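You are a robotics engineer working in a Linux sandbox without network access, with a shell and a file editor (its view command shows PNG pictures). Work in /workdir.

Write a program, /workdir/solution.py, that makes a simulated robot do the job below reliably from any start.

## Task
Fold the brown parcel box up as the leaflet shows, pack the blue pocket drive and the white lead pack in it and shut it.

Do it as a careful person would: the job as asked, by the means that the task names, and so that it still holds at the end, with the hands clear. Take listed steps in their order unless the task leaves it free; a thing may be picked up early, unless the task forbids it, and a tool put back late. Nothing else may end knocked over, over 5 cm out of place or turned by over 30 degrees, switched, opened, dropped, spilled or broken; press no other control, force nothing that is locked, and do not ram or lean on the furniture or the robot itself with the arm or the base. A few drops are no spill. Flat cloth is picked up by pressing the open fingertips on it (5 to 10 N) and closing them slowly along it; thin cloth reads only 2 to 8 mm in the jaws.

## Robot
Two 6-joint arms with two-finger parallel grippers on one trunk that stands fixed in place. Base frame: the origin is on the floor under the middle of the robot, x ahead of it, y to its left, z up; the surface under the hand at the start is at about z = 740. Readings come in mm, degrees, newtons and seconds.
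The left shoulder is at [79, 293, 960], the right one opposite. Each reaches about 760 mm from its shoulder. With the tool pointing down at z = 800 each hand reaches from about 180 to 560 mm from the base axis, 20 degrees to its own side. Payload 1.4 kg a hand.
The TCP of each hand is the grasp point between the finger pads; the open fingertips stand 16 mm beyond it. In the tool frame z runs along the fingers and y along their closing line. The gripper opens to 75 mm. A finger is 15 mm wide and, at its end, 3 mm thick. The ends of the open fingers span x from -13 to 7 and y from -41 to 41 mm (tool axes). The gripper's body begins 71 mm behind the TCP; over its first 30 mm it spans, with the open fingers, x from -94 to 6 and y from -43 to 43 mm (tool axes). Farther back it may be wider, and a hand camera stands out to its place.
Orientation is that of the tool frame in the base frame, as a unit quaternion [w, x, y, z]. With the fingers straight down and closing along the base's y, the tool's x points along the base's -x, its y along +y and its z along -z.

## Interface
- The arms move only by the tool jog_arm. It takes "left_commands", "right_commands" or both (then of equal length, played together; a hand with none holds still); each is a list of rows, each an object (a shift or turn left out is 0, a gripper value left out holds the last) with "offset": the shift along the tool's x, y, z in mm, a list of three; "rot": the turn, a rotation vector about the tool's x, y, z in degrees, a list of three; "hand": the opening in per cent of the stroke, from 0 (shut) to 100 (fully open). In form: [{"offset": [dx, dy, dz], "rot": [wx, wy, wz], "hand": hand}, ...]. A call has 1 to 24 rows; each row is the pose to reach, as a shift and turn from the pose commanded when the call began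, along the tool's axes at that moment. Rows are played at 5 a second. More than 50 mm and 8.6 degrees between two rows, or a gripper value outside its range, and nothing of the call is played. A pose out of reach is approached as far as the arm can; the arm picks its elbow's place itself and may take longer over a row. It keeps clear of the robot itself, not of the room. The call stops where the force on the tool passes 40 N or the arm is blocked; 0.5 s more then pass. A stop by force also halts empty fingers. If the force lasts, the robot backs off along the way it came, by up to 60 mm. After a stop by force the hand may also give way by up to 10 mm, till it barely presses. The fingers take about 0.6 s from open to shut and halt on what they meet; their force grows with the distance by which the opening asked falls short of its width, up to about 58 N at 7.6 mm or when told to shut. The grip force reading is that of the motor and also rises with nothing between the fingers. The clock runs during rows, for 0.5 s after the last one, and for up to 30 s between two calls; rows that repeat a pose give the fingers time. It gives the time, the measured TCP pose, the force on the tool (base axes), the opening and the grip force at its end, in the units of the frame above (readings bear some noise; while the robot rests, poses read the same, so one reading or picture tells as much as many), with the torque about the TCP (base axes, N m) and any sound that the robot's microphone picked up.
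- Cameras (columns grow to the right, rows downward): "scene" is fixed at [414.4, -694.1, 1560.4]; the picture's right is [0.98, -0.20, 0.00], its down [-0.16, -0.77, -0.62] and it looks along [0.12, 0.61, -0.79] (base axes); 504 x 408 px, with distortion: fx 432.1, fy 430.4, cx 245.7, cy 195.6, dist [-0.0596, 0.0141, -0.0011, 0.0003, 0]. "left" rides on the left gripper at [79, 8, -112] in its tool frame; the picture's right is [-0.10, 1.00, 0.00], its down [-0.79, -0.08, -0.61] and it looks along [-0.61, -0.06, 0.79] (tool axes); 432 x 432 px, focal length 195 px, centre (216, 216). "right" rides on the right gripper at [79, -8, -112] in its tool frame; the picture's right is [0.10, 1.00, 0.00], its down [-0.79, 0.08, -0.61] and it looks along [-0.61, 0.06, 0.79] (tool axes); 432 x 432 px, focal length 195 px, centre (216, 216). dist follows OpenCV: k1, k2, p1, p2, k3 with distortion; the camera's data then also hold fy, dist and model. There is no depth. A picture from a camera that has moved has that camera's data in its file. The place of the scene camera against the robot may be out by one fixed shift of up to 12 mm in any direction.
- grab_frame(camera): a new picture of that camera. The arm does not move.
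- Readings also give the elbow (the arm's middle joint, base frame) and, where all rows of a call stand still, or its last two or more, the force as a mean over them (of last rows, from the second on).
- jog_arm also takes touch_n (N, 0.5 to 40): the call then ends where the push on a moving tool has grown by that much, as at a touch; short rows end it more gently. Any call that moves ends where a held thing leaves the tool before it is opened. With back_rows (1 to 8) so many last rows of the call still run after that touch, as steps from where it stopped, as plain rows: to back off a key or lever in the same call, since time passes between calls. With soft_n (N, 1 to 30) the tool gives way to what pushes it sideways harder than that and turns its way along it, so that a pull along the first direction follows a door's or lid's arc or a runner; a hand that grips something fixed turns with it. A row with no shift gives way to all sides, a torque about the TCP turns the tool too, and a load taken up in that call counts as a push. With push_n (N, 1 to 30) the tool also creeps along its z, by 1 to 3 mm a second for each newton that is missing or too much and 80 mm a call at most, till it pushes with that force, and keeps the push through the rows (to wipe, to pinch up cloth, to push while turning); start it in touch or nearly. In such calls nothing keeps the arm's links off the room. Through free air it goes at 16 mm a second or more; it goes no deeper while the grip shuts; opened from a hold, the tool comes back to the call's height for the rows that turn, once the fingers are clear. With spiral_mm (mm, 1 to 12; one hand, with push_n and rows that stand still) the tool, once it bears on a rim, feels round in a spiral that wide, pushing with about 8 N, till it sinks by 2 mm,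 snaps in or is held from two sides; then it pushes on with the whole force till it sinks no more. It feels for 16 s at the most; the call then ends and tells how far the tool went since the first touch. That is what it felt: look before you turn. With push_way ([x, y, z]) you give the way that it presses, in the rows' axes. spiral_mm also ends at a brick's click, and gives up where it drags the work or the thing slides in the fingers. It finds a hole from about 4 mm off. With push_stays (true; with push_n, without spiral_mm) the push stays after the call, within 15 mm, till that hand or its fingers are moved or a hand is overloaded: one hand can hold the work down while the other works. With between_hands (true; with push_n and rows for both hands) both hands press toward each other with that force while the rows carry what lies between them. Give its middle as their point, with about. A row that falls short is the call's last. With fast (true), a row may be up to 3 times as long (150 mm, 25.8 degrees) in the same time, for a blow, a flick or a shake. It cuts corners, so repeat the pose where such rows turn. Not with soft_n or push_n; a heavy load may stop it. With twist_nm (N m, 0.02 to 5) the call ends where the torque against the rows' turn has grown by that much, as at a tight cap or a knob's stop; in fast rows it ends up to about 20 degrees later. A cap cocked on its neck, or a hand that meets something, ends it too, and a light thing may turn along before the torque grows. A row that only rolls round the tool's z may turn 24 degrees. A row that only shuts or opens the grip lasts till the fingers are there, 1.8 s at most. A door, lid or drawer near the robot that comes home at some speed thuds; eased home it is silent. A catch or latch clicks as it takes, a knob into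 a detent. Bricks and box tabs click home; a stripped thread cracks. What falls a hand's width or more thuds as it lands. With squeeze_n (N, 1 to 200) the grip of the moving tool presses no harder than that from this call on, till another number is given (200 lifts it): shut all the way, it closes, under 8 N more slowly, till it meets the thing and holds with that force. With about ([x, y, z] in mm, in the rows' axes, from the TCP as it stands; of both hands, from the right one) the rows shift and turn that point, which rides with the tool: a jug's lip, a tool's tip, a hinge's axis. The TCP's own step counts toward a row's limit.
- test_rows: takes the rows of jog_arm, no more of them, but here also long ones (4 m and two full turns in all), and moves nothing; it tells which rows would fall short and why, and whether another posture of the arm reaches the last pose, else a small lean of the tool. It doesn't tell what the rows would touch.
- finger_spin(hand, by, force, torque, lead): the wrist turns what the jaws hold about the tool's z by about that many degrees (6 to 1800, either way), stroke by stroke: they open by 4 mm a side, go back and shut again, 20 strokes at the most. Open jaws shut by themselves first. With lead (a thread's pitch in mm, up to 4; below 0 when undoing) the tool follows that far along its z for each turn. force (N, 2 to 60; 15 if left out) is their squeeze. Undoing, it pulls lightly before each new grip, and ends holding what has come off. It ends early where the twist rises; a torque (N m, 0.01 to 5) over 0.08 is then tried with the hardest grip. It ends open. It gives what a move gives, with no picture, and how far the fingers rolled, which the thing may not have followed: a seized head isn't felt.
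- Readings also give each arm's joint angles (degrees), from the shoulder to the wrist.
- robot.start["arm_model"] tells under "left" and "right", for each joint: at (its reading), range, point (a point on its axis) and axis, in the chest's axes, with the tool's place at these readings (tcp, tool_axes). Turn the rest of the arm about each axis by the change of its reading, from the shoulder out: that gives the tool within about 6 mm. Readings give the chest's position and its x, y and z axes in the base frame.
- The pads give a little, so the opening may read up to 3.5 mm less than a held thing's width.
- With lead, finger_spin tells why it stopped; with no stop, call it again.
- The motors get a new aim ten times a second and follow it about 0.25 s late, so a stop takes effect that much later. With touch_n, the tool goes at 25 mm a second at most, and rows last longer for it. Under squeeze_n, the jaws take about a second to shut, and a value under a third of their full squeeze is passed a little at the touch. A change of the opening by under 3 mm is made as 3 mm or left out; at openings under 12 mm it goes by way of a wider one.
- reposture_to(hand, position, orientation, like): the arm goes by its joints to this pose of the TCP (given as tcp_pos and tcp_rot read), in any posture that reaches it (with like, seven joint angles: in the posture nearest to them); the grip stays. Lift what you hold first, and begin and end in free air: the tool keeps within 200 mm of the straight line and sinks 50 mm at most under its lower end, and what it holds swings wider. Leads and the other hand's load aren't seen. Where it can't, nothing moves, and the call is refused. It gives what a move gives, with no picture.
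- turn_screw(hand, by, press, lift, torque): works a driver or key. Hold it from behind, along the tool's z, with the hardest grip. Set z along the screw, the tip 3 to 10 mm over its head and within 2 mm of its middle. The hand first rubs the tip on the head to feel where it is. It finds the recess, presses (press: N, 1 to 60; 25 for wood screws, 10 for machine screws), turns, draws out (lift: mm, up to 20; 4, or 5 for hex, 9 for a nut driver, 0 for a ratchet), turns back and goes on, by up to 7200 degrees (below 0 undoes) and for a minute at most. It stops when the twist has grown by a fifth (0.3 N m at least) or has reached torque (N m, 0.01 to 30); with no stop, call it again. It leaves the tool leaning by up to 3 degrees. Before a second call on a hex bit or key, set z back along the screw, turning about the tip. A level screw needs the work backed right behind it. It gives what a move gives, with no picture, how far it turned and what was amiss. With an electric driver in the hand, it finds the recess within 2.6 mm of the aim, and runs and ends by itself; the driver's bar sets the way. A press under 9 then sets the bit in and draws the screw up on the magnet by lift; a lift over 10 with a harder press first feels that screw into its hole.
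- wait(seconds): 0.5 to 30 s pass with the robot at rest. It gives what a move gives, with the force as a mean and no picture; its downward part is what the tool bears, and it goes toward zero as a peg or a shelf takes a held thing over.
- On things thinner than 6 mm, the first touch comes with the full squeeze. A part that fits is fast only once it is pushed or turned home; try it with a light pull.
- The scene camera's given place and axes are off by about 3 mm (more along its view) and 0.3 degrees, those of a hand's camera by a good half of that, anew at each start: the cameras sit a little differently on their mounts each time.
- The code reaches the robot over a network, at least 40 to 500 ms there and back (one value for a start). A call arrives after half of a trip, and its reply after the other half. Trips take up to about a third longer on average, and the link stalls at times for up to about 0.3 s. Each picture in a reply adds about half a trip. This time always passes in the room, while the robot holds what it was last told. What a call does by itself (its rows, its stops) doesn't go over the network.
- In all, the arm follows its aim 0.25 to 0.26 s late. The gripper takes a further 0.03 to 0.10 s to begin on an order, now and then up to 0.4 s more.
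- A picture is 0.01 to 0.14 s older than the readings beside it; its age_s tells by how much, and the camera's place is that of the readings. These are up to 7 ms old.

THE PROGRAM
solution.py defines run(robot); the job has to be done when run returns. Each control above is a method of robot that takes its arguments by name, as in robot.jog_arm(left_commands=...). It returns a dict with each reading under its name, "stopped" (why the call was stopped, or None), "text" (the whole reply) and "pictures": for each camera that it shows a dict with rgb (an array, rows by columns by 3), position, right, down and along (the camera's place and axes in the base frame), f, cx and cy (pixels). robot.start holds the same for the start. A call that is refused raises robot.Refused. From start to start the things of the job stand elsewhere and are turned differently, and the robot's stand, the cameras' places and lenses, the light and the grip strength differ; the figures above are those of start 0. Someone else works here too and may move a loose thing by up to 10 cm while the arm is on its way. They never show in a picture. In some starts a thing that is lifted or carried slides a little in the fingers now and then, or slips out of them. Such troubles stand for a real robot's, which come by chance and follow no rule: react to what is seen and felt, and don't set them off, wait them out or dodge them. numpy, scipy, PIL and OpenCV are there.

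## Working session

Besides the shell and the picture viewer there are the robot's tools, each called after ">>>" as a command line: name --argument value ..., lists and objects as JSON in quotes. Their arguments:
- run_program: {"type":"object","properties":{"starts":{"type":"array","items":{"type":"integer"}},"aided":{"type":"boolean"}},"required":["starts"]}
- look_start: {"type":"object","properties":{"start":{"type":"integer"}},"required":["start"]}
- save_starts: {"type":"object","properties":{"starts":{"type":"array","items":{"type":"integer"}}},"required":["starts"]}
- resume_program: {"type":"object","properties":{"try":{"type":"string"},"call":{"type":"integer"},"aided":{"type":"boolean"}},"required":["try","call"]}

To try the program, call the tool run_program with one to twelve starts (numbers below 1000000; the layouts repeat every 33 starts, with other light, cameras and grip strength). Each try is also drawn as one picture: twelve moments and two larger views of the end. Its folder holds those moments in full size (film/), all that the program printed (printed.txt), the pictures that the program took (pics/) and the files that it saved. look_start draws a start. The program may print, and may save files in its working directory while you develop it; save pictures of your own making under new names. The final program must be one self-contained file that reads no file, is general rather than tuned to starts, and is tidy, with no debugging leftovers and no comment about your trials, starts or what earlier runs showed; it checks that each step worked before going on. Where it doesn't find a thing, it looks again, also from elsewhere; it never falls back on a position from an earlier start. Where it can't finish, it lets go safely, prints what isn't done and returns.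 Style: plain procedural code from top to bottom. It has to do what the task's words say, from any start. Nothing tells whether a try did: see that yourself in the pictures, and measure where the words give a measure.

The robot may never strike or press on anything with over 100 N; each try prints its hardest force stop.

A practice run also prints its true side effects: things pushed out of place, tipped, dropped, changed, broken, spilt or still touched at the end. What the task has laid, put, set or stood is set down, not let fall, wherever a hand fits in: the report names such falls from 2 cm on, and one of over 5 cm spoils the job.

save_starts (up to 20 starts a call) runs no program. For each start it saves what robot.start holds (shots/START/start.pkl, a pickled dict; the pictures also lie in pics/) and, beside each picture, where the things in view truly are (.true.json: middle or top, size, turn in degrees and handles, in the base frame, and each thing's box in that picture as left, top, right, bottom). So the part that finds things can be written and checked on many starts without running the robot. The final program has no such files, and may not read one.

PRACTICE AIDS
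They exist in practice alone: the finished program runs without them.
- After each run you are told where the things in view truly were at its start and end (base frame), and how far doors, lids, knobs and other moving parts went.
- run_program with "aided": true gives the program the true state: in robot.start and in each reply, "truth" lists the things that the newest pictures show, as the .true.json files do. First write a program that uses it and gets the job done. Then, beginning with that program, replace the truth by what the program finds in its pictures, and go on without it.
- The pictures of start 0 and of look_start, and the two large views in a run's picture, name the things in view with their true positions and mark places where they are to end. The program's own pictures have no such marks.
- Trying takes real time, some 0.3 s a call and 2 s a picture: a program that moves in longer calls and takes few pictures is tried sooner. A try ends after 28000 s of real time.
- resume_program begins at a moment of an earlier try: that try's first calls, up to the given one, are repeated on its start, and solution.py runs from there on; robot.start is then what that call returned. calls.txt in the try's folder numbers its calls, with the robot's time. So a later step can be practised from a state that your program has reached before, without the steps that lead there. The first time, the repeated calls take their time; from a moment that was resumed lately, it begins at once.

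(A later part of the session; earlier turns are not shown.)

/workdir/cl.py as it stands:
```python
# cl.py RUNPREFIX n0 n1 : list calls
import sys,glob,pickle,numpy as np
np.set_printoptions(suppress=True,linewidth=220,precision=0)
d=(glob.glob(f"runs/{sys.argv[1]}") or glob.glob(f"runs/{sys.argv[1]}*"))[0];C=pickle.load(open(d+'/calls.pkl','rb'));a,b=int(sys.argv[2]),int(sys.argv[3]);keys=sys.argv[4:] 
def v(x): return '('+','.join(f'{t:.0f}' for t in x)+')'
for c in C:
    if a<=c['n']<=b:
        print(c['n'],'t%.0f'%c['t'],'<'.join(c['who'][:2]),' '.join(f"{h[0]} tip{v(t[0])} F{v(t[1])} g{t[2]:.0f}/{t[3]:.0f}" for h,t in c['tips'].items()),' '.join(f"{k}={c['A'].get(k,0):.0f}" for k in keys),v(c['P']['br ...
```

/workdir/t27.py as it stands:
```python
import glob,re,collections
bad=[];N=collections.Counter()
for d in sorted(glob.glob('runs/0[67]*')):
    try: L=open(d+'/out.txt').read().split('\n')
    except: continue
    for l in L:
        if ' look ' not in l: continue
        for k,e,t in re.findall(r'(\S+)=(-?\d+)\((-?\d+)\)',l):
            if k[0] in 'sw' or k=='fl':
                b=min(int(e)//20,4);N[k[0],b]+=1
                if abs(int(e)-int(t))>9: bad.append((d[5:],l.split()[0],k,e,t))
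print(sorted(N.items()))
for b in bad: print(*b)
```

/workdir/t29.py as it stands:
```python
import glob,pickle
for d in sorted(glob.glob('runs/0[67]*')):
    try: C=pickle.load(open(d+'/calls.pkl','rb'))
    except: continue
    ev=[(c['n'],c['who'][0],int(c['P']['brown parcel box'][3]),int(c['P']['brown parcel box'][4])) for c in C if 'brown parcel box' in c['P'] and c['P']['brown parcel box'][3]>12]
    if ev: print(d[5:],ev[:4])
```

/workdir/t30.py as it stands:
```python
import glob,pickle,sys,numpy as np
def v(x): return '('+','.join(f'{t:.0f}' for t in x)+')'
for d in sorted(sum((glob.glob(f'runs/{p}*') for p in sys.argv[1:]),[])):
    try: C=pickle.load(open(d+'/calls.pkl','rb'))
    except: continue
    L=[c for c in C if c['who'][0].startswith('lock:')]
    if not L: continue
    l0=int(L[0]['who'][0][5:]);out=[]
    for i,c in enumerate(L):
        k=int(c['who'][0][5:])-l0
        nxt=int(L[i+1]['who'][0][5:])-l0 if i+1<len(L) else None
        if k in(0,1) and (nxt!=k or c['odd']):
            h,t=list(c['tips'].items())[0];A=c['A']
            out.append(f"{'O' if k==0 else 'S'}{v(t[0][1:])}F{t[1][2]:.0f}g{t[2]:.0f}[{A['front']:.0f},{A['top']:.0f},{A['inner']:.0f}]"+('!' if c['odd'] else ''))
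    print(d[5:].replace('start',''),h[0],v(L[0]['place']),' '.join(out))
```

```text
truly, parts that move: brown parcel box inner wall turns from 90 (shut) to 0 (open) degrees: 0 at the start, 0 to 112.3 on the way, 90.5 at the end; brown parcel box wall top turns from 90 (shut) to 0 (open) degrees: -0 at the start, -0 to 89 on the way, 88.7 at the end; brown parcel box left front ear turns from 90 (shut) to 0 (open) degrees: -0 at the start, -1.4 to 171.1 on the way, 89.6 at the end; brown parcel box front wall turns from 90 (shut) to 0 (open) degrees: -0 at the start, -0 to 96.8 on the way, 89.4 at the end; brown parcel box right front ear turns from 90 (shut) to 0 (open) degrees: -0 at the start, -1.3 to 172 on the way, 89.6 at the end; brown parcel box lid flap turns from 90 (shut) to 0 (open) degrees: 0 at the start, 0 to 136.1 on the way, 87.5 at the end; brown parcel box left lid wing turns from 90 (shut) to 0 (open) degrees: 0 at the start, 0 to 137.7 on the way, 90.5 at the end; brown parcel box lid turns from 90 (shut) to 0 (open) degrees: 0 at the start, -0.7 to 92.2 on the way, 92.2 at the end

start 64: the program ran to its end; ended at 1100 s after 554 calls; force stops 0; side effects: none; picture: runs/080_start64/film.png
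truly, at the start (base frame, mm): brown parcel box middle [442.0, -123.0, 741.0], turned -147.0 degrees; blue pocket drive middle [456.0, 182.0, 748.0], turned 124.0 degrees; brown parcel box inside top [443.0, -124.0, 743.0], turned -147.0 degrees; white lead pack middle [342.0, 141.0, 750.0], turned -100.0 degrees; brown parcel box right lid wing middle [476.0, -353.0, 741.0], turned to 0.0 degrees (shut 90.0, open 0.0); brown parcel box right back ear middle [410.0, -271.0, 741.0], turned to 0.0 degrees (shut 90.0, open 0.0); brown parcel box lid flap middle [609.0, -376.0, 741.0], turned to 0.0 degrees (shut 90.0, open 0.0); brown parcel box lid middle [556.0, -296.0, 741.0], turned to 0.0 degrees (shut 90.0, open 0.0); brown parcel box right side middle [351.0, -183.0, 741.0], turned to 0.0 degrees (shut 90.0, open 0.0); brown parcel box back wall middle [500.0, -211.0, 741.0], turned to -0.0 degrees (shut 90.0, open 0.0)
truly, at the end (base frame, mm): brown parcel box back wall middle [381.0, -192.0, 766.0], turned to 87.4 degrees (shut 90.0, open 0.0); brown parcel box lid middle [390.0, -117.0, 791.0], turned to 92.3 degrees (shut 90.0, open 0.0); brown parcel box right side middle [307.0, -101.0, 766.0], turned to 90.3 degrees (shut 90.0, open 0.0); brown parcel box left lid wing middle [469.0, -123.0, 772.0], turned to 90.9 degrees (shut 90.0, open 0.0); brown parcel box left side middle [474.0, -119.0, 766.0], turned to 89.3 degrees (shut 90.0, open 0.0); brown parcel box lid flap middle [398.0, -40.0, 771.0], turned to 87.3 degrees (shut 90.0, open 0.0); brown parcel box wall top middle [399.0, -32.0, 791.0], turned to 87.8 degrees (shut 90.0, open 0.0)
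truly, parts that move: brown parcel box right lid wing turns from 90 (shut) to 0 (open) degrees: 0 at the start, 0 to 129.7 on the way, 90 at the end; brown parcel box right back ear turns from 90 (shut) to 0 (open) degrees: 0 at the start, -1.3 to 170.7 on the way, 90.1 at the end; brown parcel box lid flap turns from 90 (shut) to 0 (open) degrees: 0 at the start, 0 to 134.7 on the way, 87.3 at the end; brown parcel box lid turns from 90 (shut) to 0 (open) degrees: 0 at the start, -0.4 to 92.3 on the way, 92.3 at the end; brown parcel box right side turns from 90 (shut) to 0 (open) degrees: 0 at the start, 0 to 123.8 on the way, 90.3 at the end; brown parcel box back wall turns from 90 (shut) to 0 (open) degrees: -0 at the start, -0.5 to 90.6 on the way, 87.4 at the end; brown parcel box inner wall turns from 90 (shut) to 0 (open) degrees: 0 at the start, 0 to 107.1 on the way, 91.3 at the end; brown parcel box left front ear turns from 90 (shut) to 0 (open) degrees: -0 at the start, -1.2 to 172 on the way, 89.6 at the end

start 115: the program ran to its end; ended at 1725 s after 739 calls; force stops 1, the hardest at 40 N; side effects: none; picture: runs/080_start115/film.png
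truly, at the start (base frame, mm): brown parcel box middle [525.0, -115.0, 741.0], turned 171.0 degrees; blue pocket drive middle [685.0, 164.0, 748.0], turned -99.0 degrees; brown parcel box inside top [524.0, -116.0, 743.0], turned 171.0 degrees; white lead pack middle [571.0, 231.0, 750.0], turned 83.0 degrees; brown parcel box lid flap middle [477.0, -414.0, 741.0], turned to 0.0 degrees (shut 90.0, open 0.0); brown parcel box right lid wing middle [394.0, -307.0, 741.0], turned to 0.0 degrees (shut 90.0, open 0.0); brown parcel box lid middle [492.0, -319.0, 741.0], turned to 0.0 degrees (shut 90.0, open 0.0); brown parcel box left lid wing middle [589.0, -338.0, 741.0], turned to 0.0 degrees (shut 90.0, open 0.0); brown parcel box right back ear middle [401.0, -202.0, 741.0], turned to 0.0 degrees (shut 90.0, open 0.0); brown parcel box back wall middle [508.0, -219.0, 741.0], turned to -0.0 degrees (shut 90.0, open 0.0)
truly, at the end (base frame, mm): brown parcel box wall top middle [452.0, 60.0, 790.0], turned to 92.6 degrees (shut 90.0, open 0.0); brown parcel box front wall middle [452.0, 64.0, 766.0], turned to 89.4 degrees (shut 90.0, open 0.0); brown parcel box lid flap middle [453.0, 52.0, 768.0], turned to 86.3 degrees (shut 90.0, open 0.0); brown parcel box back wall middle [467.0, -100.0, 766.0], turned to 87.5 degrees (shut 90.0, open 0.0)
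truly, parts that move: brown parcel box lid flap turns from 90 (shut) to 0 (open) degrees: 0 at the start, 0 to 132.5 on the way, 86.3 at the end; brown parcel box right lid wing turns from 90 (shut) to 0 (open) degrees: 0 at the start, 0 to 136.4 on the way, 90.4 at the end; brown parcel box lid turns from 90 (shut) to 0 (open) degrees: 0 at the start, -0.6 to 93.4 on the way, 93.4 at the end; brown parcel box left lid wing turns from 90 (shut) to 0 (open) degrees: 0 at the start, 0 to 135.1 on the way, 90.8 at the end; brown parcel box right back ear turns from 90 (shut) to 0 (open) degrees: 0 at the start, -1.2 to 172 on the way, 90.1 at the end; brown parcel box back wall turns from 90 (shut) to 0 (open) degrees: -0 at the start, -1.6 to 90.5 on the way, 87.5 at the end; brown parcel box right front ear turns from 90 (shut) to 0 (open) degrees: -0 at the start, -1.2 to 171.9 on the way, 89.6 at the end; brown parcel box left back ear turns from 90 (shut) to 0 (open) degrees: 0 at the start, -1.3 to 172 on the way, 90.1 at the end

start 53: the program ran to its end; ended at 1272 s after 579 calls; force stops 2, the hardest at 56 N; side effects: none; picture: runs/080_start53/film.png
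truly, at the start (base frame, mm): brown parcel box middle [347.0, -20.0, 741.0], turned -170.0 degrees; blue pocket drive middle [370.0, 213.0, 748.0], turned 14.0 degrees; brown parcel box inside top [347.0, -22.0, 743.0], turned -170.0 degrees; white lead pack middle [261.0, 299.0, 750.0], turned 100.0 degrees; brown parcel box right side middle [240.0, -39.0, 741.0], turned to 0.0 degrees (shut 90.0, open 0.0); brown parcel box right front ear middle [221.0, 67.0, 741.0], turned to -0.0 degrees (shut 90.0, open 0.0); brown parcel box front wall middle [328.0, 85.0, 741.0], turned to -0.0 degrees (shut 90.0, open 0.0); brown parcel box right back ear middle [259.0, -143.0, 741.0], turned to 0.0 degrees (shut 90.0, open 0.0); brown parcel box back wall middle [366.0, -125.0, 741.0], turned to -0.0 degrees (shut 90.0, open 0.0); brown parcel box wall top middle [323.0, 112.0, 741.0], turned to -0.0 degrees (shut 90.0, open 0.0); brown parcel box inner wall middle [319.0, 139.0, 741.0], turned to 0.0 degrees (shut 90.0, open 0.0); brown parcel box left side middle [454.0, -1.0, 741.0], turned to 0.0 degrees (shut 90.0, open 0.0); brown parcel box left front ear middle [435.0, 105.0, 741.0], turned to -0.0 degrees (shut 90.0, open 0.0); brown parcel box left back ear middle [472.0, -105.0, 741.0], turned to 0.0 degrees (shut 90.0, open 0.0); brown parcel box right lid wing middle [287.0, -244.0, 741.0], turned to 0.0 degrees (shut 90.0, open 0.0); brown parcel box lid middle [384.0, -224.0, 741.0], turned to 0.0 degrees (shut 90.0, open 0.0)
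truly, at the end (base frame, mm): brown parcel box wall top middle [351.0, 82.0, 791.0], turned to 89.3 degrees (shut 90.0, open 0.0); brown parcel box front wall middle [350.0, 85.0, 766.0], turned to 89.4 degrees (shut 90.0, open 0.0); brown parcel box lid flap middle [352.0, 73.0, 768.0], turned to 86.5 degrees (shut 90.0, open 0.0); brown parcel box back wall middle [368.0, -79.0, 766.0], turned to 87.6 degrees (shut 90.0, open 0.0); brown parcel box lid middle [360.0, -3.0, 789.0], turned to 93.2 degrees (shut 90.0, open 0.0); brown parcel box right side middle [276.0, -5.0, 766.0], turned to 90.2 degrees (shut 90.0, open 0.0); ring binder middle [731.0, 375.0, 899.0], turned -90.0 degrees; ring binder middle [728.0, 460.0, 899.0], turned -90.0 degrees; brown parcel box left side middle [443.0, 12.0, 766.0], turned to 89.5 degrees (shut 90.0, open 0.0); leaflet middle [615.0, -140.0, 873.0], turned -94.0 degrees
truly, parts that move: brown parcel box right side turns from 90 (shut) to 0 (open) degrees: 0 at the start, 0 to 129 on the way, 90.2 at the end; brown parcel box right front ear turns from 90 (shut) to 0 (open) degrees: -0 at the start, -0.8 to 172 on the way, 89.6 at the end; brown parcel box front wall turns from 90 (shut) to 0 (open) degrees: -0 at the start, -0 to 95.1 on the way, 89.4 at the end; brown parcel box right back ear turns from 90 (shut) to 0 (open) degrees: 0 at the start, -0.8 to 171.5 on the way, 90.6 at the end; brown parcel box back wall turns from 90 (shut) to 0 (open) degrees: -0 at the start, -0.3 to 90.6 on the way, 87.6 at the end; brown parcel box wall top turns from 90 (shut) to 0 (open) degrees: -0 at the start, -0.1 to 90.5 on the way, 89.3 at the end; brown parcel box inner wall turns from 90 (shut) to 0 (open) degrees: 0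 at the start, -0.1 to 110.5 on the way, 89.8 at the end; brown parcel box left side turns from 90 (shut) to 0 (open) degrees: 0 at the start, 0 to 137.2 on the way, 89.5 at the end

start 63: the program ran to its end; ended at 417 s after 237 calls; force stops 0; side effects: none; picture: runs/080_start63/film.png
truly, at the start (base frame, mm): brown parcel box middle [364.0, -170.0, 741.0], turned 172.0 degrees; blue pocket drive middle [512.0, 75.0, 748.0], turned -79.0 degrees; brown parcel box inside top [364.0, -172.0, 743.0], turned 172.0 degrees; white lead pack middle [417.0, 129.0, 750.0], turned 95.0 degrees; brown parcel box back wall middle [350.0, -275.0, 741.0], turned to -0.0 degrees (shut 90.0, open 0.0); brown parcel box right back ear middle [242.0, -260.0, 741.0], turned to 0.0 degrees (shut 90.0, open 0.0); brown parcel box right side middle [257.0, -155.0, 741.0], turned to 0.0 degrees (shut 90.0, open 0.0); brown parcel box left back ear middle [457.0, -290.0, 741.0], turned to 0.0 degrees (shut 90.0, open 0.0); brown parcel box left side middle [472.0, -185.0, 741.0], turned to 0.0 degrees (shut 90.0, open 0.0); brown parcel box lid middle [336.0, -375.0, 741.0], turned to 0.0 degrees (shut 90.0, open 0.0); brown parcel box front wall middle [379.0, -65.0, 741.0], turned to -0.0 degrees (shut 90.0, open 0.0); brown parcel box right lid wing middle [238.0, -365.0, 741.0], turned to 0.0 degrees (shut 90.0, open 0.0); brown parcel box right front ear middle [272.0, -48.0, 741.0], turned to -0.0 degrees (shut 90.0, open 0.0); brown parcel box wall top middle [383.0, -37.0, 741.0], turned to -0.0 degrees (shut 90.0, open 0.0); brown parcel box left lid wing middle [433.0, -392.0, 741.0], turned to 0.0 degrees (shut 90.0, open 0.0); brown parcel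 box left front ear middle [487.0, -78.0, 741.0], turned to -0.0 degrees (shut 90.0, open 0.0)
truly, at the end (base frame, mm): brown parcel box middle [357.0, 58.0, 742.0], turned 162.0 degrees; blue pocket drive middle [481.0, 327.0, 748.0], turned 0.0 degrees; brown parcel box inside top [357.0, 56.0, 743.0], turned 162.0 degrees; white lead pack middle [256.0, 313.0, 750.0], turned 90.0 degrees; brown parcel box front wall middle [391.0, 159.0, 742.0], turned to 0.1 degrees (shut 90.0, open 0.0); brown parcel box wall top middle [400.0, 185.0, 742.0], turned to -0.0 degrees (shut 90.0, open 0.0); brown parcel box left front ear middle [476.0, 132.0, 766.0], turned to -3.2 degrees (shut 90.0, open 0.0); brown parcel box inner wall middle [408.0, 211.0, 742.0], turned to -0.0 degrees (shut 90.0, open 0.0); brown parcel box left side middle [440.0, 30.0, 766.0], turned to 82.1 degrees (shut 90.0, open 0.0); brown parcel box right front ear middle [288.0, 194.0, 742.0], turned to 0.3 degrees (shut 90.0, open 0.0); brown parcel box right side middle [254.0, 92.0, 742.0], turned to 0.2 degrees (shut 90.0, open 0.0); brown parcel box back wall middle [324.0, -43.0, 742.0], turned to -0.2 degrees (shut 90.0, open 0.0); brown parcel box right back ear middle [221.0, -9.0, 742.0], turned to 0.3 degrees (shut 90.0, open 0.0); brown parcel box lid flap middle [262.0, -231.0, 742.0], turned to 0.0 degrees (shut 90.0, open 0.0); brown parcel box lid middle [292.0, -139.0, 741.0], turned to 0.1 degrees (shut 90.0, open 0.0); brown parcel box right lid wing middle [198.0, -111.0, 742.0], turned to 0.0 degrees (shut 90.0, open 0.0)
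truly, parts that move: brown parcel box back wall turns from 90 (shut) to 0 (open) degrees: -0 at the start, -0.4 to 0.1 on the way, -0.2 at the end; brown parcel box right back ear turns from 90 (shut) to 0 (open) degrees: 0 at the start, 0 to 0.3 on the way, 0.3 at the end; brown parcel box right side turns from 90 (shut) to 0 (open) degrees: 0 at the start, 0 to 0.2 on the way, 0.2 at the end; brown parcel box left back ear turns from 90 (shut) to 0 (open) degrees: 0 at the start, -3.2 to 0.2 on the way, -3.2 at the end; brown parcel box left side turns from 90 (shut) to 0 (open) degrees: 0 at the start, 0 to 135.4 on the way, 82.1 at the end; brown parcel box lid turns from 90 (shut) to 0 (open) degrees: 0 at the start, -0.1 to 0.1 on the way, 0.1 at the end; brown parcel box front wall turns from 90 (shut) to 0 (open) degrees: -0 at the start, -0 to 0.3 on the way, 0.1 at the end; brown parcel box right lid wing turns from 90 (shut) to 0 (open) degrees: 0 at the start, 0 to 0 on the way, 0 at the end

start 61: the program ran to its end; ended at 1002 s after 504 calls; force stops 0; side effects: none; picture: runs/080_start61/film.png
truly, at the start (base frame, mm): brown parcel box middle [466.0, -33.0, 741.0], turned -157.0 degrees; blue pocket drive middle [509.0, 269.0, 748.0], turned -119.0 degrees; brown parcel box inside top [466.0, -35.0, 743.0], turned -157.0 degrees; white lead pack middle [373.0, 348.0, 750.0], turned 14.0 degrees; brown parcel box right lid wing middle [456.0, -265.0, 741.0], turned to 0.0 degrees (shut 90.0, open 0.0); brown parcel box inner wall middle [403.0, 116.0, 741.0], turned to 0.0 degrees (shut 90.0, open 0.0); brown parcel box wall top middle [414.0, 91.0, 741.0], turned to -0.0 degrees (shut 90.0, open 0.0); brown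 parcel box right back ear middle [406.0, -173.0, 741.0], turned to 0.0 degrees (shut 90.0, open 0.0); brown parcel box front wall middle [425.0, 65.0, 741.0], turned to -0.0 degrees (shut 90.0, open 0.0); brown parcel box right front ear middle [324.0, 24.0, 741.0], turned to -0.0 degrees (shut 90.0, open 0.0); brown parcel box left front ear middle [524.0, 108.0, 741.0], turned to -0.0 degrees (shut 90.0, open 0.0); brown parcel box lid flap middle [582.0, -314.0, 741.0], turned to 0.0 degrees (shut 90.0, open 0.0); brown parcel box lid middle [545.0, -225.0, 741.0], turned to 0.0 degrees (shut 90.0, open 0.0); brown parcel box right side middle [365.0, -75.0, 741.0], turned to 0.0 degrees (shut 90.0, open 0.0); brown parcel box back wall middle [506.0, -131.0, 741.0], turned to -0.0 degrees (shut 90.0, open 0.0); brown parcel box left side middle [566.0, 8.0, 741.0], turned to 0.0 degrees (shut 90.0, open 0.0)
truly, at the end (base frame, mm): brown parcel box back wall middle [399.0, -171.0, 766.0], turned to 87.6 degrees (shut 90.0, open 0.0); brown parcel box lid middle [398.0, -96.0, 788.0], turned to 94.2 degrees (shut 90.0, open 0.0); brown parcel box right side middle [314.0, -89.0, 766.0], turned to 89.5 degrees (shut 90.0, open 0.0); brown parcel box wall top middle [398.0, -10.0, 791.0], turned to 86.6 degrees (shut 90.0, open 0.0); brown parcel box left side middle [482.0, -88.0, 766.0], turned to 89.5 degrees (shut 90.0, open 0.0); brown parcel box front wall middle [398.0, -7.0, 766.0], turned to 89.4 degrees (shut 90.0, open 0.0); brown parcel box inner wall middle [398.0, -14.0, 767.0], turned to 92.5 degrees (shut 90.0, open 0.0)
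truly, parts that move: brown parcel box right lid wing turns from 90 (shut) to 0 (open) degrees: 0 at the start, 0 to 131.7 on the way, 90.1 at the end; brown parcel box inner wall turns from 90 (shut) to 0 (open) degrees: 0 at the start, -0.1 to 112 on the way, 92.5 at the end; brown parcel box wall top turns from 90 (shut) to 0 (open) degrees: -0 at the start, -0.1 to 93.6 on the way, 86.6 at the end; brown parcel box right back ear turns from 90 (shut) to 0 (open) degrees: 0 at the start, -2.7 to 171.5 on the way, 89.4 at the end; brown parcel box front wall turns from 90 (shut) to 0 (open) degrees: -0 at the start, -0 to 94.4 on the way, 89.4 at the end; brown parcel box right front ear turns from 90 (shut) to 0 (open) degrees: -0 at the start, -2.7 to 172 on the way, 89.6 at the end; brown parcel box left front ear turns from 90 (shut) to 0 (open) degrees: -0 at the start, -1.3 to 172 on the way, 89.6 at the end; brown parcel box lid flap turns from 90 (shut) to 0 (open) degrees: 0 at the start, 0 to 117.9 on the way, 85.5 at the end

start 62: the program ran to its end; ended at 1220 s after 588 calls; force stops 1, the hardest at 40 N; side effects: none; picture: runs/080_start62/film.png
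truly, at the start (base frame, mm): brown parcel box middle [457.0, -164.0, 741.0], turned -152.0 degrees; blue pocket drive middle [488.0, 108.0, 748.0], turned -31.0 degrees; brown parcel box inside top [458.0, -165.0, 743.0], turned -152.0 degrees; white lead pack middle [349.0, 128.0, 750.0], turned 22.0 degrees; brown parcel box right front ear middle [311.0, -120.0, 741.0], turned to -0.0 degrees (shut 90.0, open 0.0); brown parcel box right side middle [361.0, -215.0, 741.0], turned to 0.0 degrees (shut 90.0, open 0.0); brown parcel box front wall middle [407.0, -70.0, 741.0], turned to -0.0 degrees (shut 90.0, open 0.0); brown parcel box wall top middle [394.0, -45.0, 741.0], turned to -0.0 degrees (shut 90.0, open 0.0); brown parcel box inner wall middle [381.0, -21.0, 741.0], turned to 0.0 degrees (shut 90.0, open 0.0); brown parcel box right back ear middle [411.0, -308.0, 741.0], turned to 0.0 degrees (shut 90.0, open 0.0); brown parcel box left front ear middle [503.0, -18.0, 741.0], turned to -0.0 degrees (shut 90.0, open 0.0); brown parcel box back wall middle [507.0, -257.0, 741.0], turned to -0.0 degrees (shut 90.0, open 0.0); brown parcel box left side middle [553.0, -113.0, 741.0], turned to 0.0 degrees (shut 90.0, open 0.0); brown parcel box left back ear middle [603.0, -206.0, 741.0], turned to 0.0 degrees (shut 90.0, open 0.0); brown parcel box right lid wing middle [469.0, -396.0, 741.0], turned to 0.0 degrees (shut 90.0, open 0.0); brown parcel box lid middle [555.0, -347.0, 741.0], turned to 0.0 degrees (shut 90.0, open 0.0)
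truly, at the end (base frame, mm): brown parcel box back wall middle [381.0, -193.0, 766.0], turned to 87.5 degrees (shut 90.0, open 0.0); brown parcel box lid middle [389.0, -118.0, 789.0], turned to 93.7 degrees (shut 90.0, open 0.0); brown parcel box right lid wing middle [310.0, -107.0, 770.0], turned to 89.6 degrees (shut 90.0, open 0.0); brown parcel box right side middle [306.0, -102.0, 766.0], turned to 89.8 degrees (shut 90.0, open 0.0); brown parcel box left side middle [474.0, -120.0, 766.0], turned to 89.4 degrees (shut 90.0, open 0.0); brown parcel box wall top middle [398.0, -33.0, 791.0], turned to 88.1 degrees (shut 90.0, open 0.0); brown parcel box lid flap middle [397.0, -41.0, 767.0], turned to 86.0 degrees (shut 90.0, open 0.0)
truly, parts that move: brown parcel box right front ear turns from 90 (shut) to 0 (open) degrees: -0 at the start, -1.2 to 172 on the way, 89.6 at the end; brown parcel box right side turns from 90 (shut) to 0 (open) degrees: 0 at the start, 0 to 134.4 on the way, 89.8 at the end; brown parcel box front wall turns from 90 (shut) to 0 (open) degrees: -0 at the start, -0 to 93 on the way, 89.4 at the end; brown parcel box wall top turns from 90 (shut) to 0 (open) degrees: -0 at the start, -0.1 to 93.1 on the way, 88.1 at the end; brown parcel box inner wall turns from 90 (shut) to 0 (open) degrees: 0 at the start, 0 to 108 on the way, 91.1 at the end; brown parcel box right back ear turns from 90 (shut) to 0 (open) degrees: 0 at the start, -1.2 to 169.2 on the way, 89.4 at the end; brown parcel box left front ear turns from 90 (shut) to 0 (open) degrees: -0 at the start, -0.7 to 172 on the way, 89.6 at the end; brown parcel box back wall turns from 90 (shut) to 0 (open) degrees: -0 at the start, -0.5 to 90.6 on the way, 87.5 at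 the end

start 22: the program ran to its end; ended at 1367 s after 658 calls; force stops 2, the hardest at 41 N; side effects: none; picture: runs/080_start22/film.png
truly, at the start (base frame, mm): brown parcel box middle [479.0, -118.0, 741.0], turned -150.0 degrees; blue pocket drive middle [664.0, 227.0, 748.0], turned -12.0 degrees; brown parcel box inside top [479.0, -120.0, 743.0], turned -150.0 degrees; white lead pack middle [643.0, 78.0, 750.0], turned -112.0 degrees; brown parcel box inner wall middle [398.0, 22.0, 741.0], turned to 0.0 degrees (shut 90.0, open 0.0); brown parcel box wall top middle [412.0, -2.0, 741.0], turned to -0.0 degrees (shut 90.0, open 0.0); brown parcel box front wall middle [426.0, -26.0, 741.0], turned to -0.0 degrees (shut 90.0, open 0.0); brown parcel box right front ear middle [331.0, -79.0, 741.0], turned to -0.0 degrees (shut 90.0, open 0.0); brown parcel box right lid wing middle [498.0, -350.0, 741.0], turned to 0.0 degrees (shut 90.0, open 0.0); brown parcel box right back ear middle [437.0, -264.0, 741.0], turned to 0.0 degrees (shut 90.0, open 0.0); brown parcel box left front ear middle [519.0, 29.0, 741.0], turned to -0.0 degrees (shut 90.0, open 0.0); brown parcel box right side middle [384.0, -172.0, 741.0], turned to 0.0 degrees (shut 90.0, open 0.0); brown parcel box left side middle [573.0, -64.0, 741.0], turned to 0.0 degrees (shut 90.0, open 0.0); brown parcel box lid middle [582.0, -298.0, 741.0], turned to 0.0 degrees (shut 90.0, open 0.0); brown parcel box back wall middle [531.0, -210.0, 741.0], turned to -0.0 degrees (shut 90.0, open 0.0)
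truly, at the end (base frame, mm): brown parcel box back wall middle [429.0, -136.0, 766.0], turned to 87.6 degrees (shut 90.0, open 0.0); brown parcel box wall top middle [430.0, 26.0, 790.0], turned to 93.3 degrees (shut 90.0, open 0.0); brown parcel box front wall middle [430.0, 29.0, 766.0], turned to 89.4 degrees (shut 90.0, open 0.0); brown parcel box inner wall middle [430.0, 22.0, 766.0], turned to 85.9 degrees (shut 90.0, open 0.0); brown parcel box right side middle [345.0, -52.0, 766.0], turned to 89.8 degrees (shut 90.0, open 0.0); brown parcel box lid middle [429.0, -60.0, 788.0], turned to 93.9 degrees (shut 90.0, open 0.0)
truly, parts that move: brown parcel box inner wall turns from 90 (shut) to 0 (open) degrees: 0 at the start, 0 to 110.6 on the way, 85.9 at the end; brown parcel box wall top turns from 90 (shut) to 0 (open) degrees: -0 at the start, -0.1 to 96 on the way, 93.3 at the end; brown parcel box front wall turns from 90 (shut) to 0 (open) degrees: -0 at the start, -0 to 94.5 on the way, 89.4 at the end; brown parcel box right front ear turns from 90 (shut) to 0 (open) degrees: -0 at the start, -2.5 to 172 on the way, 89.6 at the end; brown parcel box right lid wing turns from 90 (shut) to 0 (open) degrees: 0 at the start, 0 to 127.6 on the way, 89.8 at the end; brown parcel box right back ear turns from 90 (shut) to 0 (open) degrees: 0 at the start, -2.5 to 172 on the way, 90.1 at the end; brown parcel box left front ear turns from 90 (shut) to 0 (open) degrees: -0 at the start, -1.2 to 172 on the way, 89.6 at the end; brown parcel box right side turns from 90 (shut) to 0 (open) degrees: 0 at the start, 0 to 136 on the way, 89.8 at the end

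start 60: the program ran to its end; ended at 877 s after 429 calls; force stops 9, the hardest at 43 N; side effects: none; picture: runs/080_start60/film.png
truly, at the start (base frame, mm): brown parcel box middle [493.0, -227.0, 741.0], turned 173.0 degrees; blue pocket drive middle [614.0, 74.0, 748.0], turned -64.0 degrees; brown parcel box inside top [493.0, -229.0, 743.0], turned 173.0 degrees; white lead pack middle [349.0, 182.0, 750.0], turned 155.0 degrees; brown parcel box right side middle [385.0, -214.0, 741.0], turned to 0.0 degrees (shut 90.0, open 0.0); brown parcel box right back ear middle [372.0, -319.0, 741.0], turned to 0.0 degrees (shut 90.0, open 0.0); brown parcel box right front ear middle [398.0, -107.0, 741.0], turned to -0.0 degrees (shut 90.0, open 0.0); brown parcel box back wall middle [480.0, -333.0, 741.0], turned to -0.0 degrees (shut 90.0, open 0.0); brown parcel box front wall middle [506.0, -122.0, 741.0], turned to -0.0 degrees (shut 90.0, open 0.0); brown parcel box right lid wing middle [369.0, -424.0, 741.0], turned to 0.0 degrees (shut 90.0, open 0.0); brown parcel box wall top middle [509.0, -94.0, 741.0], turned to -0.0 degrees (shut 90.0, open 0.0); brown parcel box inner wall middle [513.0, -67.0, 741.0], turned to 0.0 degrees (shut 90.0, open 0.0); brown parcel box lid middle [467.0, -433.0, 741.0], turned to 0.0 degrees (shut 90.0, open 0.0); brown parcel box left side middle [601.0, -241.0, 741.0], turned to 0.0 degrees (shut 90.0, open 0.0); brown parcel box left back ear middle [587.0, -346.0, 741.0], turned to 0.0 degrees (shut 90.0, open 0.0); brown parcel box left front ear middle [614.0, -134.0, 741.0], turned to -0.0 degrees (shut 90.0, open 0.0)
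truly, at the end (base frame, mm): brown parcel box middle [396.0, -98.0, 741.0], turned 178.0 degrees; blue pocket drive middle [614.0, 74.0, 748.0], turned -64.0 degrees; brown parcel box inside top [396.0, -100.0, 743.0], turned 178.0 degrees; white lead pack middle [349.0, 182.0, 750.0], turned 155.0 degrees; brown parcel box inner wall middle [399.0, -6.0, 801.0], turned to 68.3 degrees (shut 90.0, open 0.0); brown parcel box wall top middle [400.0, 14.0, 784.0], turned to 24.9 degrees (shut 90.0, open 0.0); brown parcel box front wall middle [399.0, -2.0, 761.0], turned to 52.6 degrees (shut 90.0, open 0.0); brown parcel box right front ear middle [341.0, -17.0, 770.0], turned to 87.5 degrees (shut 90.0, open 0.0); brown parcel box left front ear middle [459.0, -20.0, 772.0], turned to 87.0 degrees (shut 90.0, open 0.0); brown parcel box left back ear middle [456.0, -177.0, 771.0], turned to 91.7 degrees (shut 90.0, open 0.0); brown parcel box back wall middle [393.0, -205.0, 742.0], turned to 0.0 degrees (shut 90.0, open 0.0); brown parcel box right back ear middle [334.0, -174.0, 769.0], turned to 91.8 degrees (shut 90.0, open 0.0); brown parcel box lid middle [390.0, -305.0, 742.0], turned to -0.0 degrees (shut 90.0, open 0.0); brown parcel box left lid wing middle [488.0, -312.0, 742.0], turned to 0.2 degrees (shut 90.0, open 0.0); brown parcel box right lid wing middle [292.0, -306.0, 742.0], turned to 0.2 degrees (shut 90.0, open 0.0); brown parcel box left side middle [486.0, -101.0, 766.0], turned to 77.6 degrees (shut 90.0, open 0.0)
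truly, parts that move: brown parcel box right side turns from 90 (shut) to 0 (open) degrees: 0 at the start, 0 to 134.8 on the way, 82.6 at the end; brown parcel box right back ear turns from 90 (shut) to 0 (open) degrees: 0 at the start, -3.4 to 171.5 on the way, 91.8 at the end; brown parcel box right front ear turns from 90 (shut) to 0 (open) degrees: -0 at the start, -3.1 to 170.8 on the way, 87.5 at the end; brown parcel box back wall turns from 90 (shut) to 0 (open) degrees: -0 at the start, -0.8 to 6.6 on the way, 0 at the end; brown parcel box front wall turns from 90 (shut) to 0 (open) degrees: -0 at the start, -0 to 94.2 on the way, 52.6 at the end; brown parcel box right lid wing turns from 90 (shut) to 0 (open) degrees: 0 at the start, 0 to 0.2 on the way, 0.2 at the end; brown parcel box wall top turns from 90 (shut) to 0 (open) degrees: -0 at the start, -0.1 to 93.8 on the way, 24.9 at the end; brown parcel box inner wall turns from 90 (shut) to 0 (open) degrees: 0 at the start, 0 to 120.7 on the way, 68.3 at the end
```

```bash
cd /workdir; python3 so2.py 080_start63 1 | cut -c1-2500; python3 t30.py 080; python3 t29.py | grep 080; python3 t27.py >/dev/null; sed -i "s#runs/0\[67\]\*#runs/0[678]*#" t27.py t29.py; python3 t27.py | grep ^080; python3 t29.py | grep ^080
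```

```text
## 080_start63
|1@52,t114  |2@70,t159 74[369,-169,172] s-=-1(0); 83[323,-4,168]; 92[323,-3,169] s-=20(19); 101[316,-3,169] s-=39(37); 110[319,-3,169] s-=69(67) fe-=-2(-1) be-=-1(-1); 120[312,-3,170] s-=79(78) fe-=-0(-0) be-=0(-0); 128[310,-3,170] s-=83(82) fe-=-2(-3) be-=-3(-3); 130[309,-2,170] s+=-1(0); 139[361,60,162]; !141 act left out of reach, approached as far as the arm can: row 2 (row  
Folding the side+: a pose was out of reach.
 145[359,59,162] s+=-1(0); !147 act left out of reach, approached as far as the arm can: row 2 (row  
Folding the side+: a pose was out of reach.
 152[360,59,162] s+=-1(0); !154 act left out of reach, approached as far as the arm can: row 2 (row  
Folding the side+: a pose was out of reach.
 159[360,60,162] s+=-1(0); !161 act left out of reach, approached as far as the arm can: row 2 (row  
Folding the side+: a pose was out of reach.
 166[359,59,162] s+=-1(0); !168 act left out of reach, approached as far as the arm can: row 2 (row  
Folding the side+: a pose was out of reach.
 172[360,59,162] s+=-1(0); !174 act left out of reach, approached as far as the arm can: row 3 (row  
Folding the side+: a pose was out of reach.
 178[360,59,162] s+=-1(0); !180 act left out of reach, approached as far as the arm can: row 2 (row  
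Folding the side+: a pose was out of reach.
 184[359,58,162]E3 s+=-1(0); !186 act left out of reach, approached as far as the arm can: row 2 (row  
Folding the side+: a pose was out of reach.
 191[360,59,162] s+=-1(0); !193 act left out of reach, approached as far as the arm can: row 2 (row  
Folding the side+: a pose was out of reach.
 198[359,59,162] s+=-1(0); !200 act left out of reach, approached as far as the arm can: row 2 (row  
Folding the side+: a pose was out of reach.
 205[359,59,162] s+=-1(0); !207 act left out of reach, approached as far as the arm can: row 2 (row  
Folding the side+: a pose was out of reach.
 212[359,59,162] s+=-1(0); !214 act left out of reach, approached as far as the arm can: row 2 (row  
Folding the side+: a pose was out of reach.
 219[359,59,162] s+=-1(0); !221 act left out of reach, approached as far as the arm can: row 2 (row  
Folding the side+: a pose was out of reach.
 226[360,59,162] s+=-1(0); !228 act left out of reach, approached as far as the arm can: row 2 (row  
Folding the side+: a pose was out of reach.
 233[359,59,162] s+=-1(0); 
FAILED Folding the side+ did not work be-:-3 fe-:-3 s-:82
080_102 r (412,-161,8) O(-71,37)F7g38[90,86,12] O(-70,55)F-1g40[90,39,22]
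080_107 r (381,-98,361) O(-68,41)F15g38[93,72,12] O(-69,55)F-2g40[92,44,3]
080_115 l (461,20,185) O(-76,37)F12g38[81,93,12]
080_124 l (449,-9,180) O(-78,38)F14g38[74,94,13]
080_22 l (428,-47,181) O(-72,37)F10g38[87,88,12] O(-68,57)F3g40[91,48,4]
080_36 r (402,-164,7) O(-70,41)F14g38[92,73,12] O(-69,54)F1g40[91,45,19]
080_53 l (373,94,180) O(-69,39)F11g38[91,82,12] O(-70,54)F1g41[91,45,7]
080_60 l (402,-98,179) O(-78,37)F13g38[75,94,12] O(-68,56)F2g40[91,21,64] O(-68,57)F2g40[90,21,64] O(-68,57)F2g40[90,21,64] O(-68,58)F2g40[90,21,64] O(-68,55)F1g40[90,21,65] O(-68,58)F2g40[90,20,64]
080_61 l (396,-91,179) O(-77,39)F14g38[78,94,12] O(-67,57)F2g39[91,32,54]
080_62 l (390,-138,179) O(-80,37)F15g38[76,93,13]
080_64 l (373,-134,174) O(-76,37)F10g38[84,93,12]
080_start107 451 fl 64 75
080_start107 553 fl 63 74
080_start22 394 fl 58 70
080_start60 120 s- 88 77
080_start61 96 s- 88 78
080_start102 [(385, 'lock:1540', 39, 21)]
080_start115 [(450, 'lock:1540', 46, 21)]
080_start22 [(333, 'lock:1540', 52, 22)]
```

```bash
cd /workdir; python3 so2.py 080_start60 4 | cut -c1-260 | head -60
```

```text
## 080_start60
|1@51,t103  |2@51,t103 !91 act row 10 (right): 40N !102 act row 12 (right): 40N 120[340,-134,179]E6 s-=88(77) fe-=2(0) be-=1(0);  |3@202,t403  |4@285,t548 289[402,-99,179] F=1(0); 308[402,-98,179] F=32(31) T=0(1); 312[402,-98,179] F=32(31) T=-0(1); 329[404,-10
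Locking the front wall: stopped in row 19 (left hand): the force on the tool passed its limit at 41 N (the readings are from after the stop); the commanded pose is now the measured one.
 353[394,-88,179] F=51(52) T=41(23) I=48(65); !358 lock row 19 (left): the force on the tool passed its limit 
Locking the front wall: stopped in row 19 (left hand): the force on the tool passed its limit at 42 N (the readings are from after the stop); the commanded pose is now the measured one.
 368[392,-78,180] F=51(52) T=45(26) I=51(68); !373 lock row 19 (left): the force on the tool passed its limit 
Locking the front wall: stopped in row 19 (left hand): the force on the tool passed its limit at 41 N (the readings are from after the stop); the commanded pose is now the measured one.
 384[393,-71,179] F=52(52) T=91(25) I=48(68); !389 lock row 18 (left): the force on the tool passed its limit 
Locking the front wall: stopped in row 18 (left hand): the force on the tool passed its limit at 43 N (the readings are from after the stop); the commanded pose is now the measured one.
 399[393,-72,179] F=52(52) T=45(26) I=51(68); !404 lock row 19 (left): the force on the tool passed its limit 
Locking the front wall: stopped in row 19 (left hand): the force on the tool passed its limit at 42 N (the readings are from after the stop); the commanded pose is now the measured one.
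 !405 back_off row 2 (left): the force on the tool passed its limit  414[397,-98,178] F=52(53) T=45(25) I=50(68); !419 lock row 19 (left): 40N 429[397,-99,178] F=51(53) T=43(25) I=52(68); 
FAILED Locking the front wall did not work be+:92 be-:92 F53 fe+:88 fe-:87 I68 s+:83 s-:78 T25
```

```bash
cd /workdir; python3 cl.py 080_start60 313 345 front top inner | cut -c1-170; python3 cl.py 076_start46 300 400 front top inner | grep lock | cut -c1-170; python3 cl.py 080_start63 138 144 | cut -c1-330; grep "^141 " runs/080_start63/calls.txt | cut -c1-600
```

```text
313 t596 travel:652<go_to:657 r tip(-1,40,97) F(-1,-1,-1) g45/0 front=31 top=1 inner=1 (401,-98,179,1,0)
314 t599 hold:1274<pin_base:1496 r tip(3,44,4) F(-1,-0,21) g0/25 front=31 top=1 inner=1 (401,-98,179,1,0)
315 t602 travel:652<go_to:657 l tip(-1,-203,89) F(6,-1,0) g38/0 front=31 top=1 inner=1 (401,-98,179,1,0)
316 t608 lock:1529<fold_front:1548 l tip(-2,-73,66) F(1,-3,6) g38/0 front=94 top=24 inner=13 (401,-98,179,1,0)
317 t612 lock:1529<fold_front:1548 l tip(-1,-78,37) F(-3,-3,13) g38/2 front=75 top=94 inner=12 (401,-98,179,1,0)
318 t616 lock:1531<fold_front:1548 l tip(-10,-69,8) F(1,-0,-0) g29/3 front=89 top=44 inner=109 (401,-98,179,1,0)
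319 t618 lock:1535<fold_front:1548 l tip(-10,-78,8) F(-4,5,0) g8/24 front=90 top=59 inner=121 (401,-98,179,1,0)
320 t620 let_go:1278<lock:1536 r tip(0,39,95) F(0,0,-2) g0/26 front=90 top=59 inner=120 (402,-97,179,2,0)
321 t624 travel:652<go_to:657 r tip(64,21,118) F(-1,1,0) g0/25 front=90 top=59 inner=120 (402,-97,180,3,0)
322 t627 lock:1538<fold_front:1548 r tip(64,-80,61) F(-0,1,2) g0/26 front=90 top=60 inner=120 (403,-97,180,4,0)
323 t630 lock:1539<fold_front:1548 l tip(-11,-79,10) F(5,-3,-2) g9/24 r tip(63,-80,57) F(0,-0,-1) g0/26 front=90 top=67 inner=113 (404,-97,179,5,0)
324 t633 lock:1540<fold_front:1548 r tip(63,16,126) F(-1,-1,-3) g16/0 front=90 top=66 inner=114 (405,-98,180,5,1)
325 t636 lock:1541<fold_front:1548 l tip(-11,-125,113) F(-1,1,-2) g74/0 front=51 top=27 inner=68 (404,-102,180,2,0)
326 t640 travel:652<view_from:746 l tip(2,-130,114) F(-3,3,-0) g74/0 front=51 top=27 inner=68 (404,-102,180,2,0)
328 t645 travel:652<view_from:746 r tip(-1,130,115) F(0,-1,-0) g75/0 front=51 top=27 inner=68 (404,-102,180,2,0)
330 t650 travel:652<park:692 l tip(111,-480,189) F(-3,-0,1) g74/0 front=51 top=27 inner=68 (404,-102,180,2,0)
331 t652 travel:652<carry_box:1118 r tip(87,-0,101) F(-2,-2,2) g37/0 front=51 top=27 inner=68 (404,-102,180,2,0)
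332 t654 carry_box:1119<ready_for:1142 r tip(86,-0,26) F(4,3,1) g37/0 front=51 top=27 inner=68 (404,-102,180,2,0)
333 t655 carry_box:1120<ready_for:1142 r tip(82,0,26) F(3,1,1) g2/52 front=50 top=27 inner=68 (406,-103,179,2,0)
334 t658 carry_box:1121<ready_for:1142 r tip(98,-6,27) F(-1,0,0) g2/52 front=50 top=27 inner=68 (391,-97,180,2,0)
335 t660 carry_box:1123<ready_for:1142 r tip(86,-0,85) F(-0,-1,-1) g38/0 front=50 top=27 inner=68 (392,-97,180,1,0)
336 t661 rise:680<view_from:745 r tip(87,1,111) F(1,1,-3) g38/0 front=50 top=27 inner=68 (392,-97,180,1,0)
337 t663 travel:652<view_from:746 r tip(-0,91,112) F(-2,-2,-0) g75/0 front=50 top=27 inner=68 (392,-97,180,1,0)
339 t664 travel:652<go_to:657 r tip(-0,38,97) F(-0,-1,1) g0/40 front=50 top=27 inner=68 (392,-97,180,1,0)
340 t667 hold:1274<pin_base:1496 r tip(4,43,4) F(-2,-0,20) g0/40 front=50 top=27 inner=68 (392,-97,180,1,0)
341 t671 travel:652<go_to:657 l tip(-10,-159,102) F(2,-0,1) g74/0 front=50 top=27 inner=68 (392,-97,180,1,0)
342 t675 lock:1529<fold_front:1548 l tip(-12,-68,56) F(0,-1,2) g40/0 front=91 top=21 inner=64 (392,-97,180,1,0)
343 t679 lock:1531<fold_front:1548 l tip(-8,-69,40) F(-1,-1,4) g28/0 front=88 top=39 inner=85 (392,-97,180,1,0) stopped in row 19 (left hand): the force on the tool passe
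344 t683 back_off:704<fold_front:1548 l tip(-8,-76,44) F(-2,-4,-1) g40/2 front=91 top=26 inner=69 (393,-86,180,5,2)
345 t688 back_off:704<fold_front:1548 l tip(-11,-159,99) F(-2,-0,-1) g75/0 front=52 top=23 inner=65 (393,-89,180,1,0)
366 t871 lock:1449<fold_front:1464 l tip(-2,-72,64) F(0,-2,6) g38/1 front=94 top=30 inner=13 (393,-85,179,1,0)
367 t875 lock:1449<fold_front:1464 l tip(-1,-79,37) F(4,-6,16) g38/1 front=74 top=94 inner=12 (393,-85,179,1,0)
368 t879 lock:1450<fold_front:1464 l tip(-2,-66,29) F(-0,-4,22) g30/13 front=91 top=26 inner=104 (393,-85,179,1,0)
369 t882 lock:1451<fold_front:1464 l tip(-3,-77,24) F(0,-1,17) g9/12 front=90 top=60 inner=119 (393,-85,179,1,0)
370 t884 let_go:1221<lock:1452 r tip(0,39,97) F(3,2,-2) g0/15 front=90 top=61 inner=118 (393,-85,179,2,0)
372 t891 lock:1454<fold_front:1464 r tip(64,-81,59) F(0,-0,-4) g0/15 front=90 top=62 inner=118 (393,-85,179,2,1)
373 t895 lock:1455<fold_front:1464 l tip(-9,-78,12) F(6,-4,-1) g9/12 r tip(64,-80,56) F(1,0,-2) g0/14 front=90 top=83 inner=98 (397,-85,179,9,2) heard: click, click
374 t897 lock:1456<fold_front:1464 r tip(64,20,119) F(-1,0,-2) g0/14 front=90 top=83 inner=98 (397,-85,179,8,2)
375 t901 lock:1457<fold_front:1464 l tip(-10,-125,113) F(-1,1,-1) g75/0 front=90 top=81 inner=98 (397,-85,179,2,0)
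382 t918 front_press:1401<lock:1441 l tip(3,-75,46) F(2,-2,24) g50/0 front=90 top=83 inner=96 (397,-85,179,2,0)
383 t921 front_press:1402<lock:1441 l tip(-1,-75,91) F(6,-5,-1) g50/0 front=90 top=83 inner=96 (397,-85,179,2,0)
138 t304 travel:652<view_from:746 l tip(2,-90,110) F(-2,0,-0) g75/0  (357,58,162,2,0)
140 t306 travel:652<go_to:657 l tip(107,-1,55) F(-1,1,0) g70/0  (357,58,162,2,0)
141 t307 act:1252<fold_alone:1259 l tip(108,-1,51) F(-2,-0,2) g70/0  (357,58,162,2,0) left hand out of reach, approached as far as the arm can: row 2 (row 2: the arm would meet the robot's body; short by 15.0 mm and 0.0 degrees)
142 t308 back_off:704<fold_alone:1259 l tip(106,-0,55) F(-1,2,-3) g70/0  (357,58,162,2,0)
143 t309 rise:680<view_from:745 l tip(106,-0,110) F(-1,-0,-2) g70/0  (357,58,162,2,0)
144 t311 travel:652<view_from:746 l tip(0,-70,111) F(4,-0,0) g75/0  (357,58,162,2,0)
141 307.3 s jog_arm
```

```bash
cd /workdir; python3 cl.py 080_start22 326 337 front top inner | cut -c1-190; python3 cl.py 080_start115 446 453 front top inner | cut -c1-190;python3 cl.py 080_start102 381 388 front top inner | cut -c1-190; sed -n 200,290p f/a_geometry.py
```

```text
326 t653 lock:1531<fold_front:1548 l tip(-10,-69,9) F(3,-2,-2) g27/2 front=89 top=96 inner=62 (427,-47,-179,2,0)
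327 t656 lock:1535<fold_front:1548 l tip(-11,-78,10) F(1,-1,-0) g9/15 front=90 top=70 inner=111 (427,-48,-179,1,0)
328 t658 let_go:1278<lock:1536 r tip(-7,31,112) F(0,-1,-1) g0/7 front=90 top=70 inner=110 (427,-47,-179,2,0)
329 t658 anchor:628<travel:641  front=90 top=70 inner=110 (427,-47,-179,2,0)
330 t662 travel:652<go_to:657 r tip(64,20,119) F(-1,-0,-1) g0/7 front=90 top=70 inner=110 (427,-47,-179,2,0)
331 t665 lock:1538<fold_front:1548 r tip(65,-80,59) F(0,0,2) g0/8 front=90 top=70 inner=110 (427,-47,-179,2,0)
332 t668 lock:1539<fold_front:1548 l tip(-11,-80,9) F(-4,1,0) g9/15 r tip(65,-80,53) F(4,1,0) g0/7 front=90 top=94 inner=87 (428,-44,-179,4,1) heard: click, click
333 t672 lock:1540<fold_front:1548 r tip(62,11,120) F(-4,-21,-17) g16/0 front=90 top=95 inner=86 (436,-122,-161,52,22)
334 t675 lock:1541<fold_front:1548 l tip(-10,-126,114) F(1,-0,-1) g75/0 front=89 top=94 inner=86 (437,-36,-129,1,0)
335 t676 anchor:628<travel:641  front=89 top=94 inner=86 (437,-36,-129,1,0)
336 t680 travel:652<view_from:746 l tip(1,-130,110) F(-3,0,0) g75/0 front=89 top=94 inner=86 (437,-36,-129,1,0)
446 t1076 let_go:1278<lock:1536 r tip(1,39,94) F(1,-0,-1) g0/19 front=90 top=73 inner=107 (462,17,-175,2,0)
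447 t1081 travel:652<go_to:657 r tip(63,20,119) F(-3,-1,-3) g0/19 front=90 top=73 inner=107 (462,17,-175,2,0)
448 t1083 lock:1538<fold_front:1548 r tip(65,-80,58) F(1,-0,1) g0/19 front=90 top=73 inner=107 (462,17,-175,2,0)
449 t1086 lock:1539<fold_front:1548 l tip(-9,-78,11) F(4,-1,-0) g9/24 r tip(63,-79,53) F(1,1,1) g0/20 front=90 top=92 inner=89 (464,18,-175,2,0) heard: click, click
450 t1090 lock:1540<fold_front:1548 r tip(62,10,117) F(-7,-22,-17) g16/0 front=90 top=93 inner=88 (475,-55,-156,46,21)
451 t1094 lock:1541<fold_front:1548 l tip(-11,-123,114) F(-0,-1,-1) g75/0 front=89 top=93 inner=86 (471,10,-133,2,0)
452 t1097 travel:652<view_from:746 l tip(1,-130,110) F(-3,0,-1) g75/0 front=89 top=93 inner=86 (471,10,-133,2,0)
381 t787 let_go:1278<lock:1536 l tip(-0,39,94) F(1,-0,-1) g0/0 front=90 top=73 inner=108 (409,-168,7,1,0)
382 t791 travel:652<go_to:657 l tip(64,21,119) F(-2,-2,-2) g0/0 front=90 top=73 inner=108 (410,-168,7,1,0)
383 t794 lock:1538<fold_front:1548 l tip(65,-79,59) F(2,3,1) g0/0 front=90 top=73 inner=108 (410,-168,7,1,0)
384 t798 lock:1539<fold_front:1548 l tip(64,-80,54) F(5,8,4) g0/1 r tip(-11,-80,11) F(1,-0,0) g9/22 front=90 top=93 inner=88 (411,-170,7,2,0) heard: click, click
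385 t801 lock:1540<fold_front:1548 l tip(71,13,116) F(0,-25,-18) g16/0 front=90 top=93 inner=87 (400,-99,-17,39,21)
386 t804 lock:1541<fold_front:1548 r tip(-13,-127,115) F(4,4,1) g74/0 front=89 top=92 inner=87 (389,-163,12,1,0)
387 t808 travel:652<view_from:746 r tip(1,-129,111) F(-3,-1,-1) g74/0 front=89 top=92 inner=87 (389,-163,12,1,0)
    return frame(arm_base(hand) + fit[6:9], turn((*fit[9:11], 0))) @ frame(-arm_base(hand))


def true_pose(hand, read, fit):
    q = joints_for(hand, read)[0]
    return mount(hand, fit) @ chain(hand, q + joint_errors(hand, q, fit))[2]


def from_stand(T):
    """How far a hand in these poses keeps from the robot's own stand."""
    return (T[..., 0, :3] @ TOOL_CORNERS.T).min(-1) + T[..., 0, 3] - STAND


def command_for(hand, waypoint):
    """The pose to command so that the soft arm truly stands at the waypoint and pushes as it says."""
    fit = S['fit'][hand]
    back = inv(mount(hand, fit))
    q = joints_for(hand, back @ waypoint['pose'])[0]
    points, axes, _ = chain(hand, q)
    torque = dot(np.cross(at(back, waypoint['point']) - points, waypoint['push']), axes) / 1000
    T = chain(hand, np.clip(q - joint_errors(hand, q, fit) + GIVE * torque, LOW, HIGH))[2]
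    if waypoint['push'][2] < -21:
        # A hard push turns the commanded hand far toward the stand, where the robot would not let it go.
        T[:3, 3] += max(14 - from_stand(T), 0) * (X - T[0, 2] * T[:3, 2])
    return T


def reach_margin(hand, T):
    """How far true tool poses are from the arm's limits and the robot's stand, in degrees or steps of 3 mm."""
    fit = S['fit'][hand]
    q, stretch = joints_for(hand, inv(mount(hand, fit)) @ T)
    q = q - fit[:6]
    return np.minimum(np.minimum(q - LOW, HIGH - q).min(-1), np.minimum(stretch, from_stand(T)) / 3)


def read_pose(reply, hand):
    w, x, y, z = reply[hand + '_tcp_rot']
    return frame(reply[hand + '_tcp_pos'], Rotation.from_quat([x, y, z, w]).as_matrix())
```

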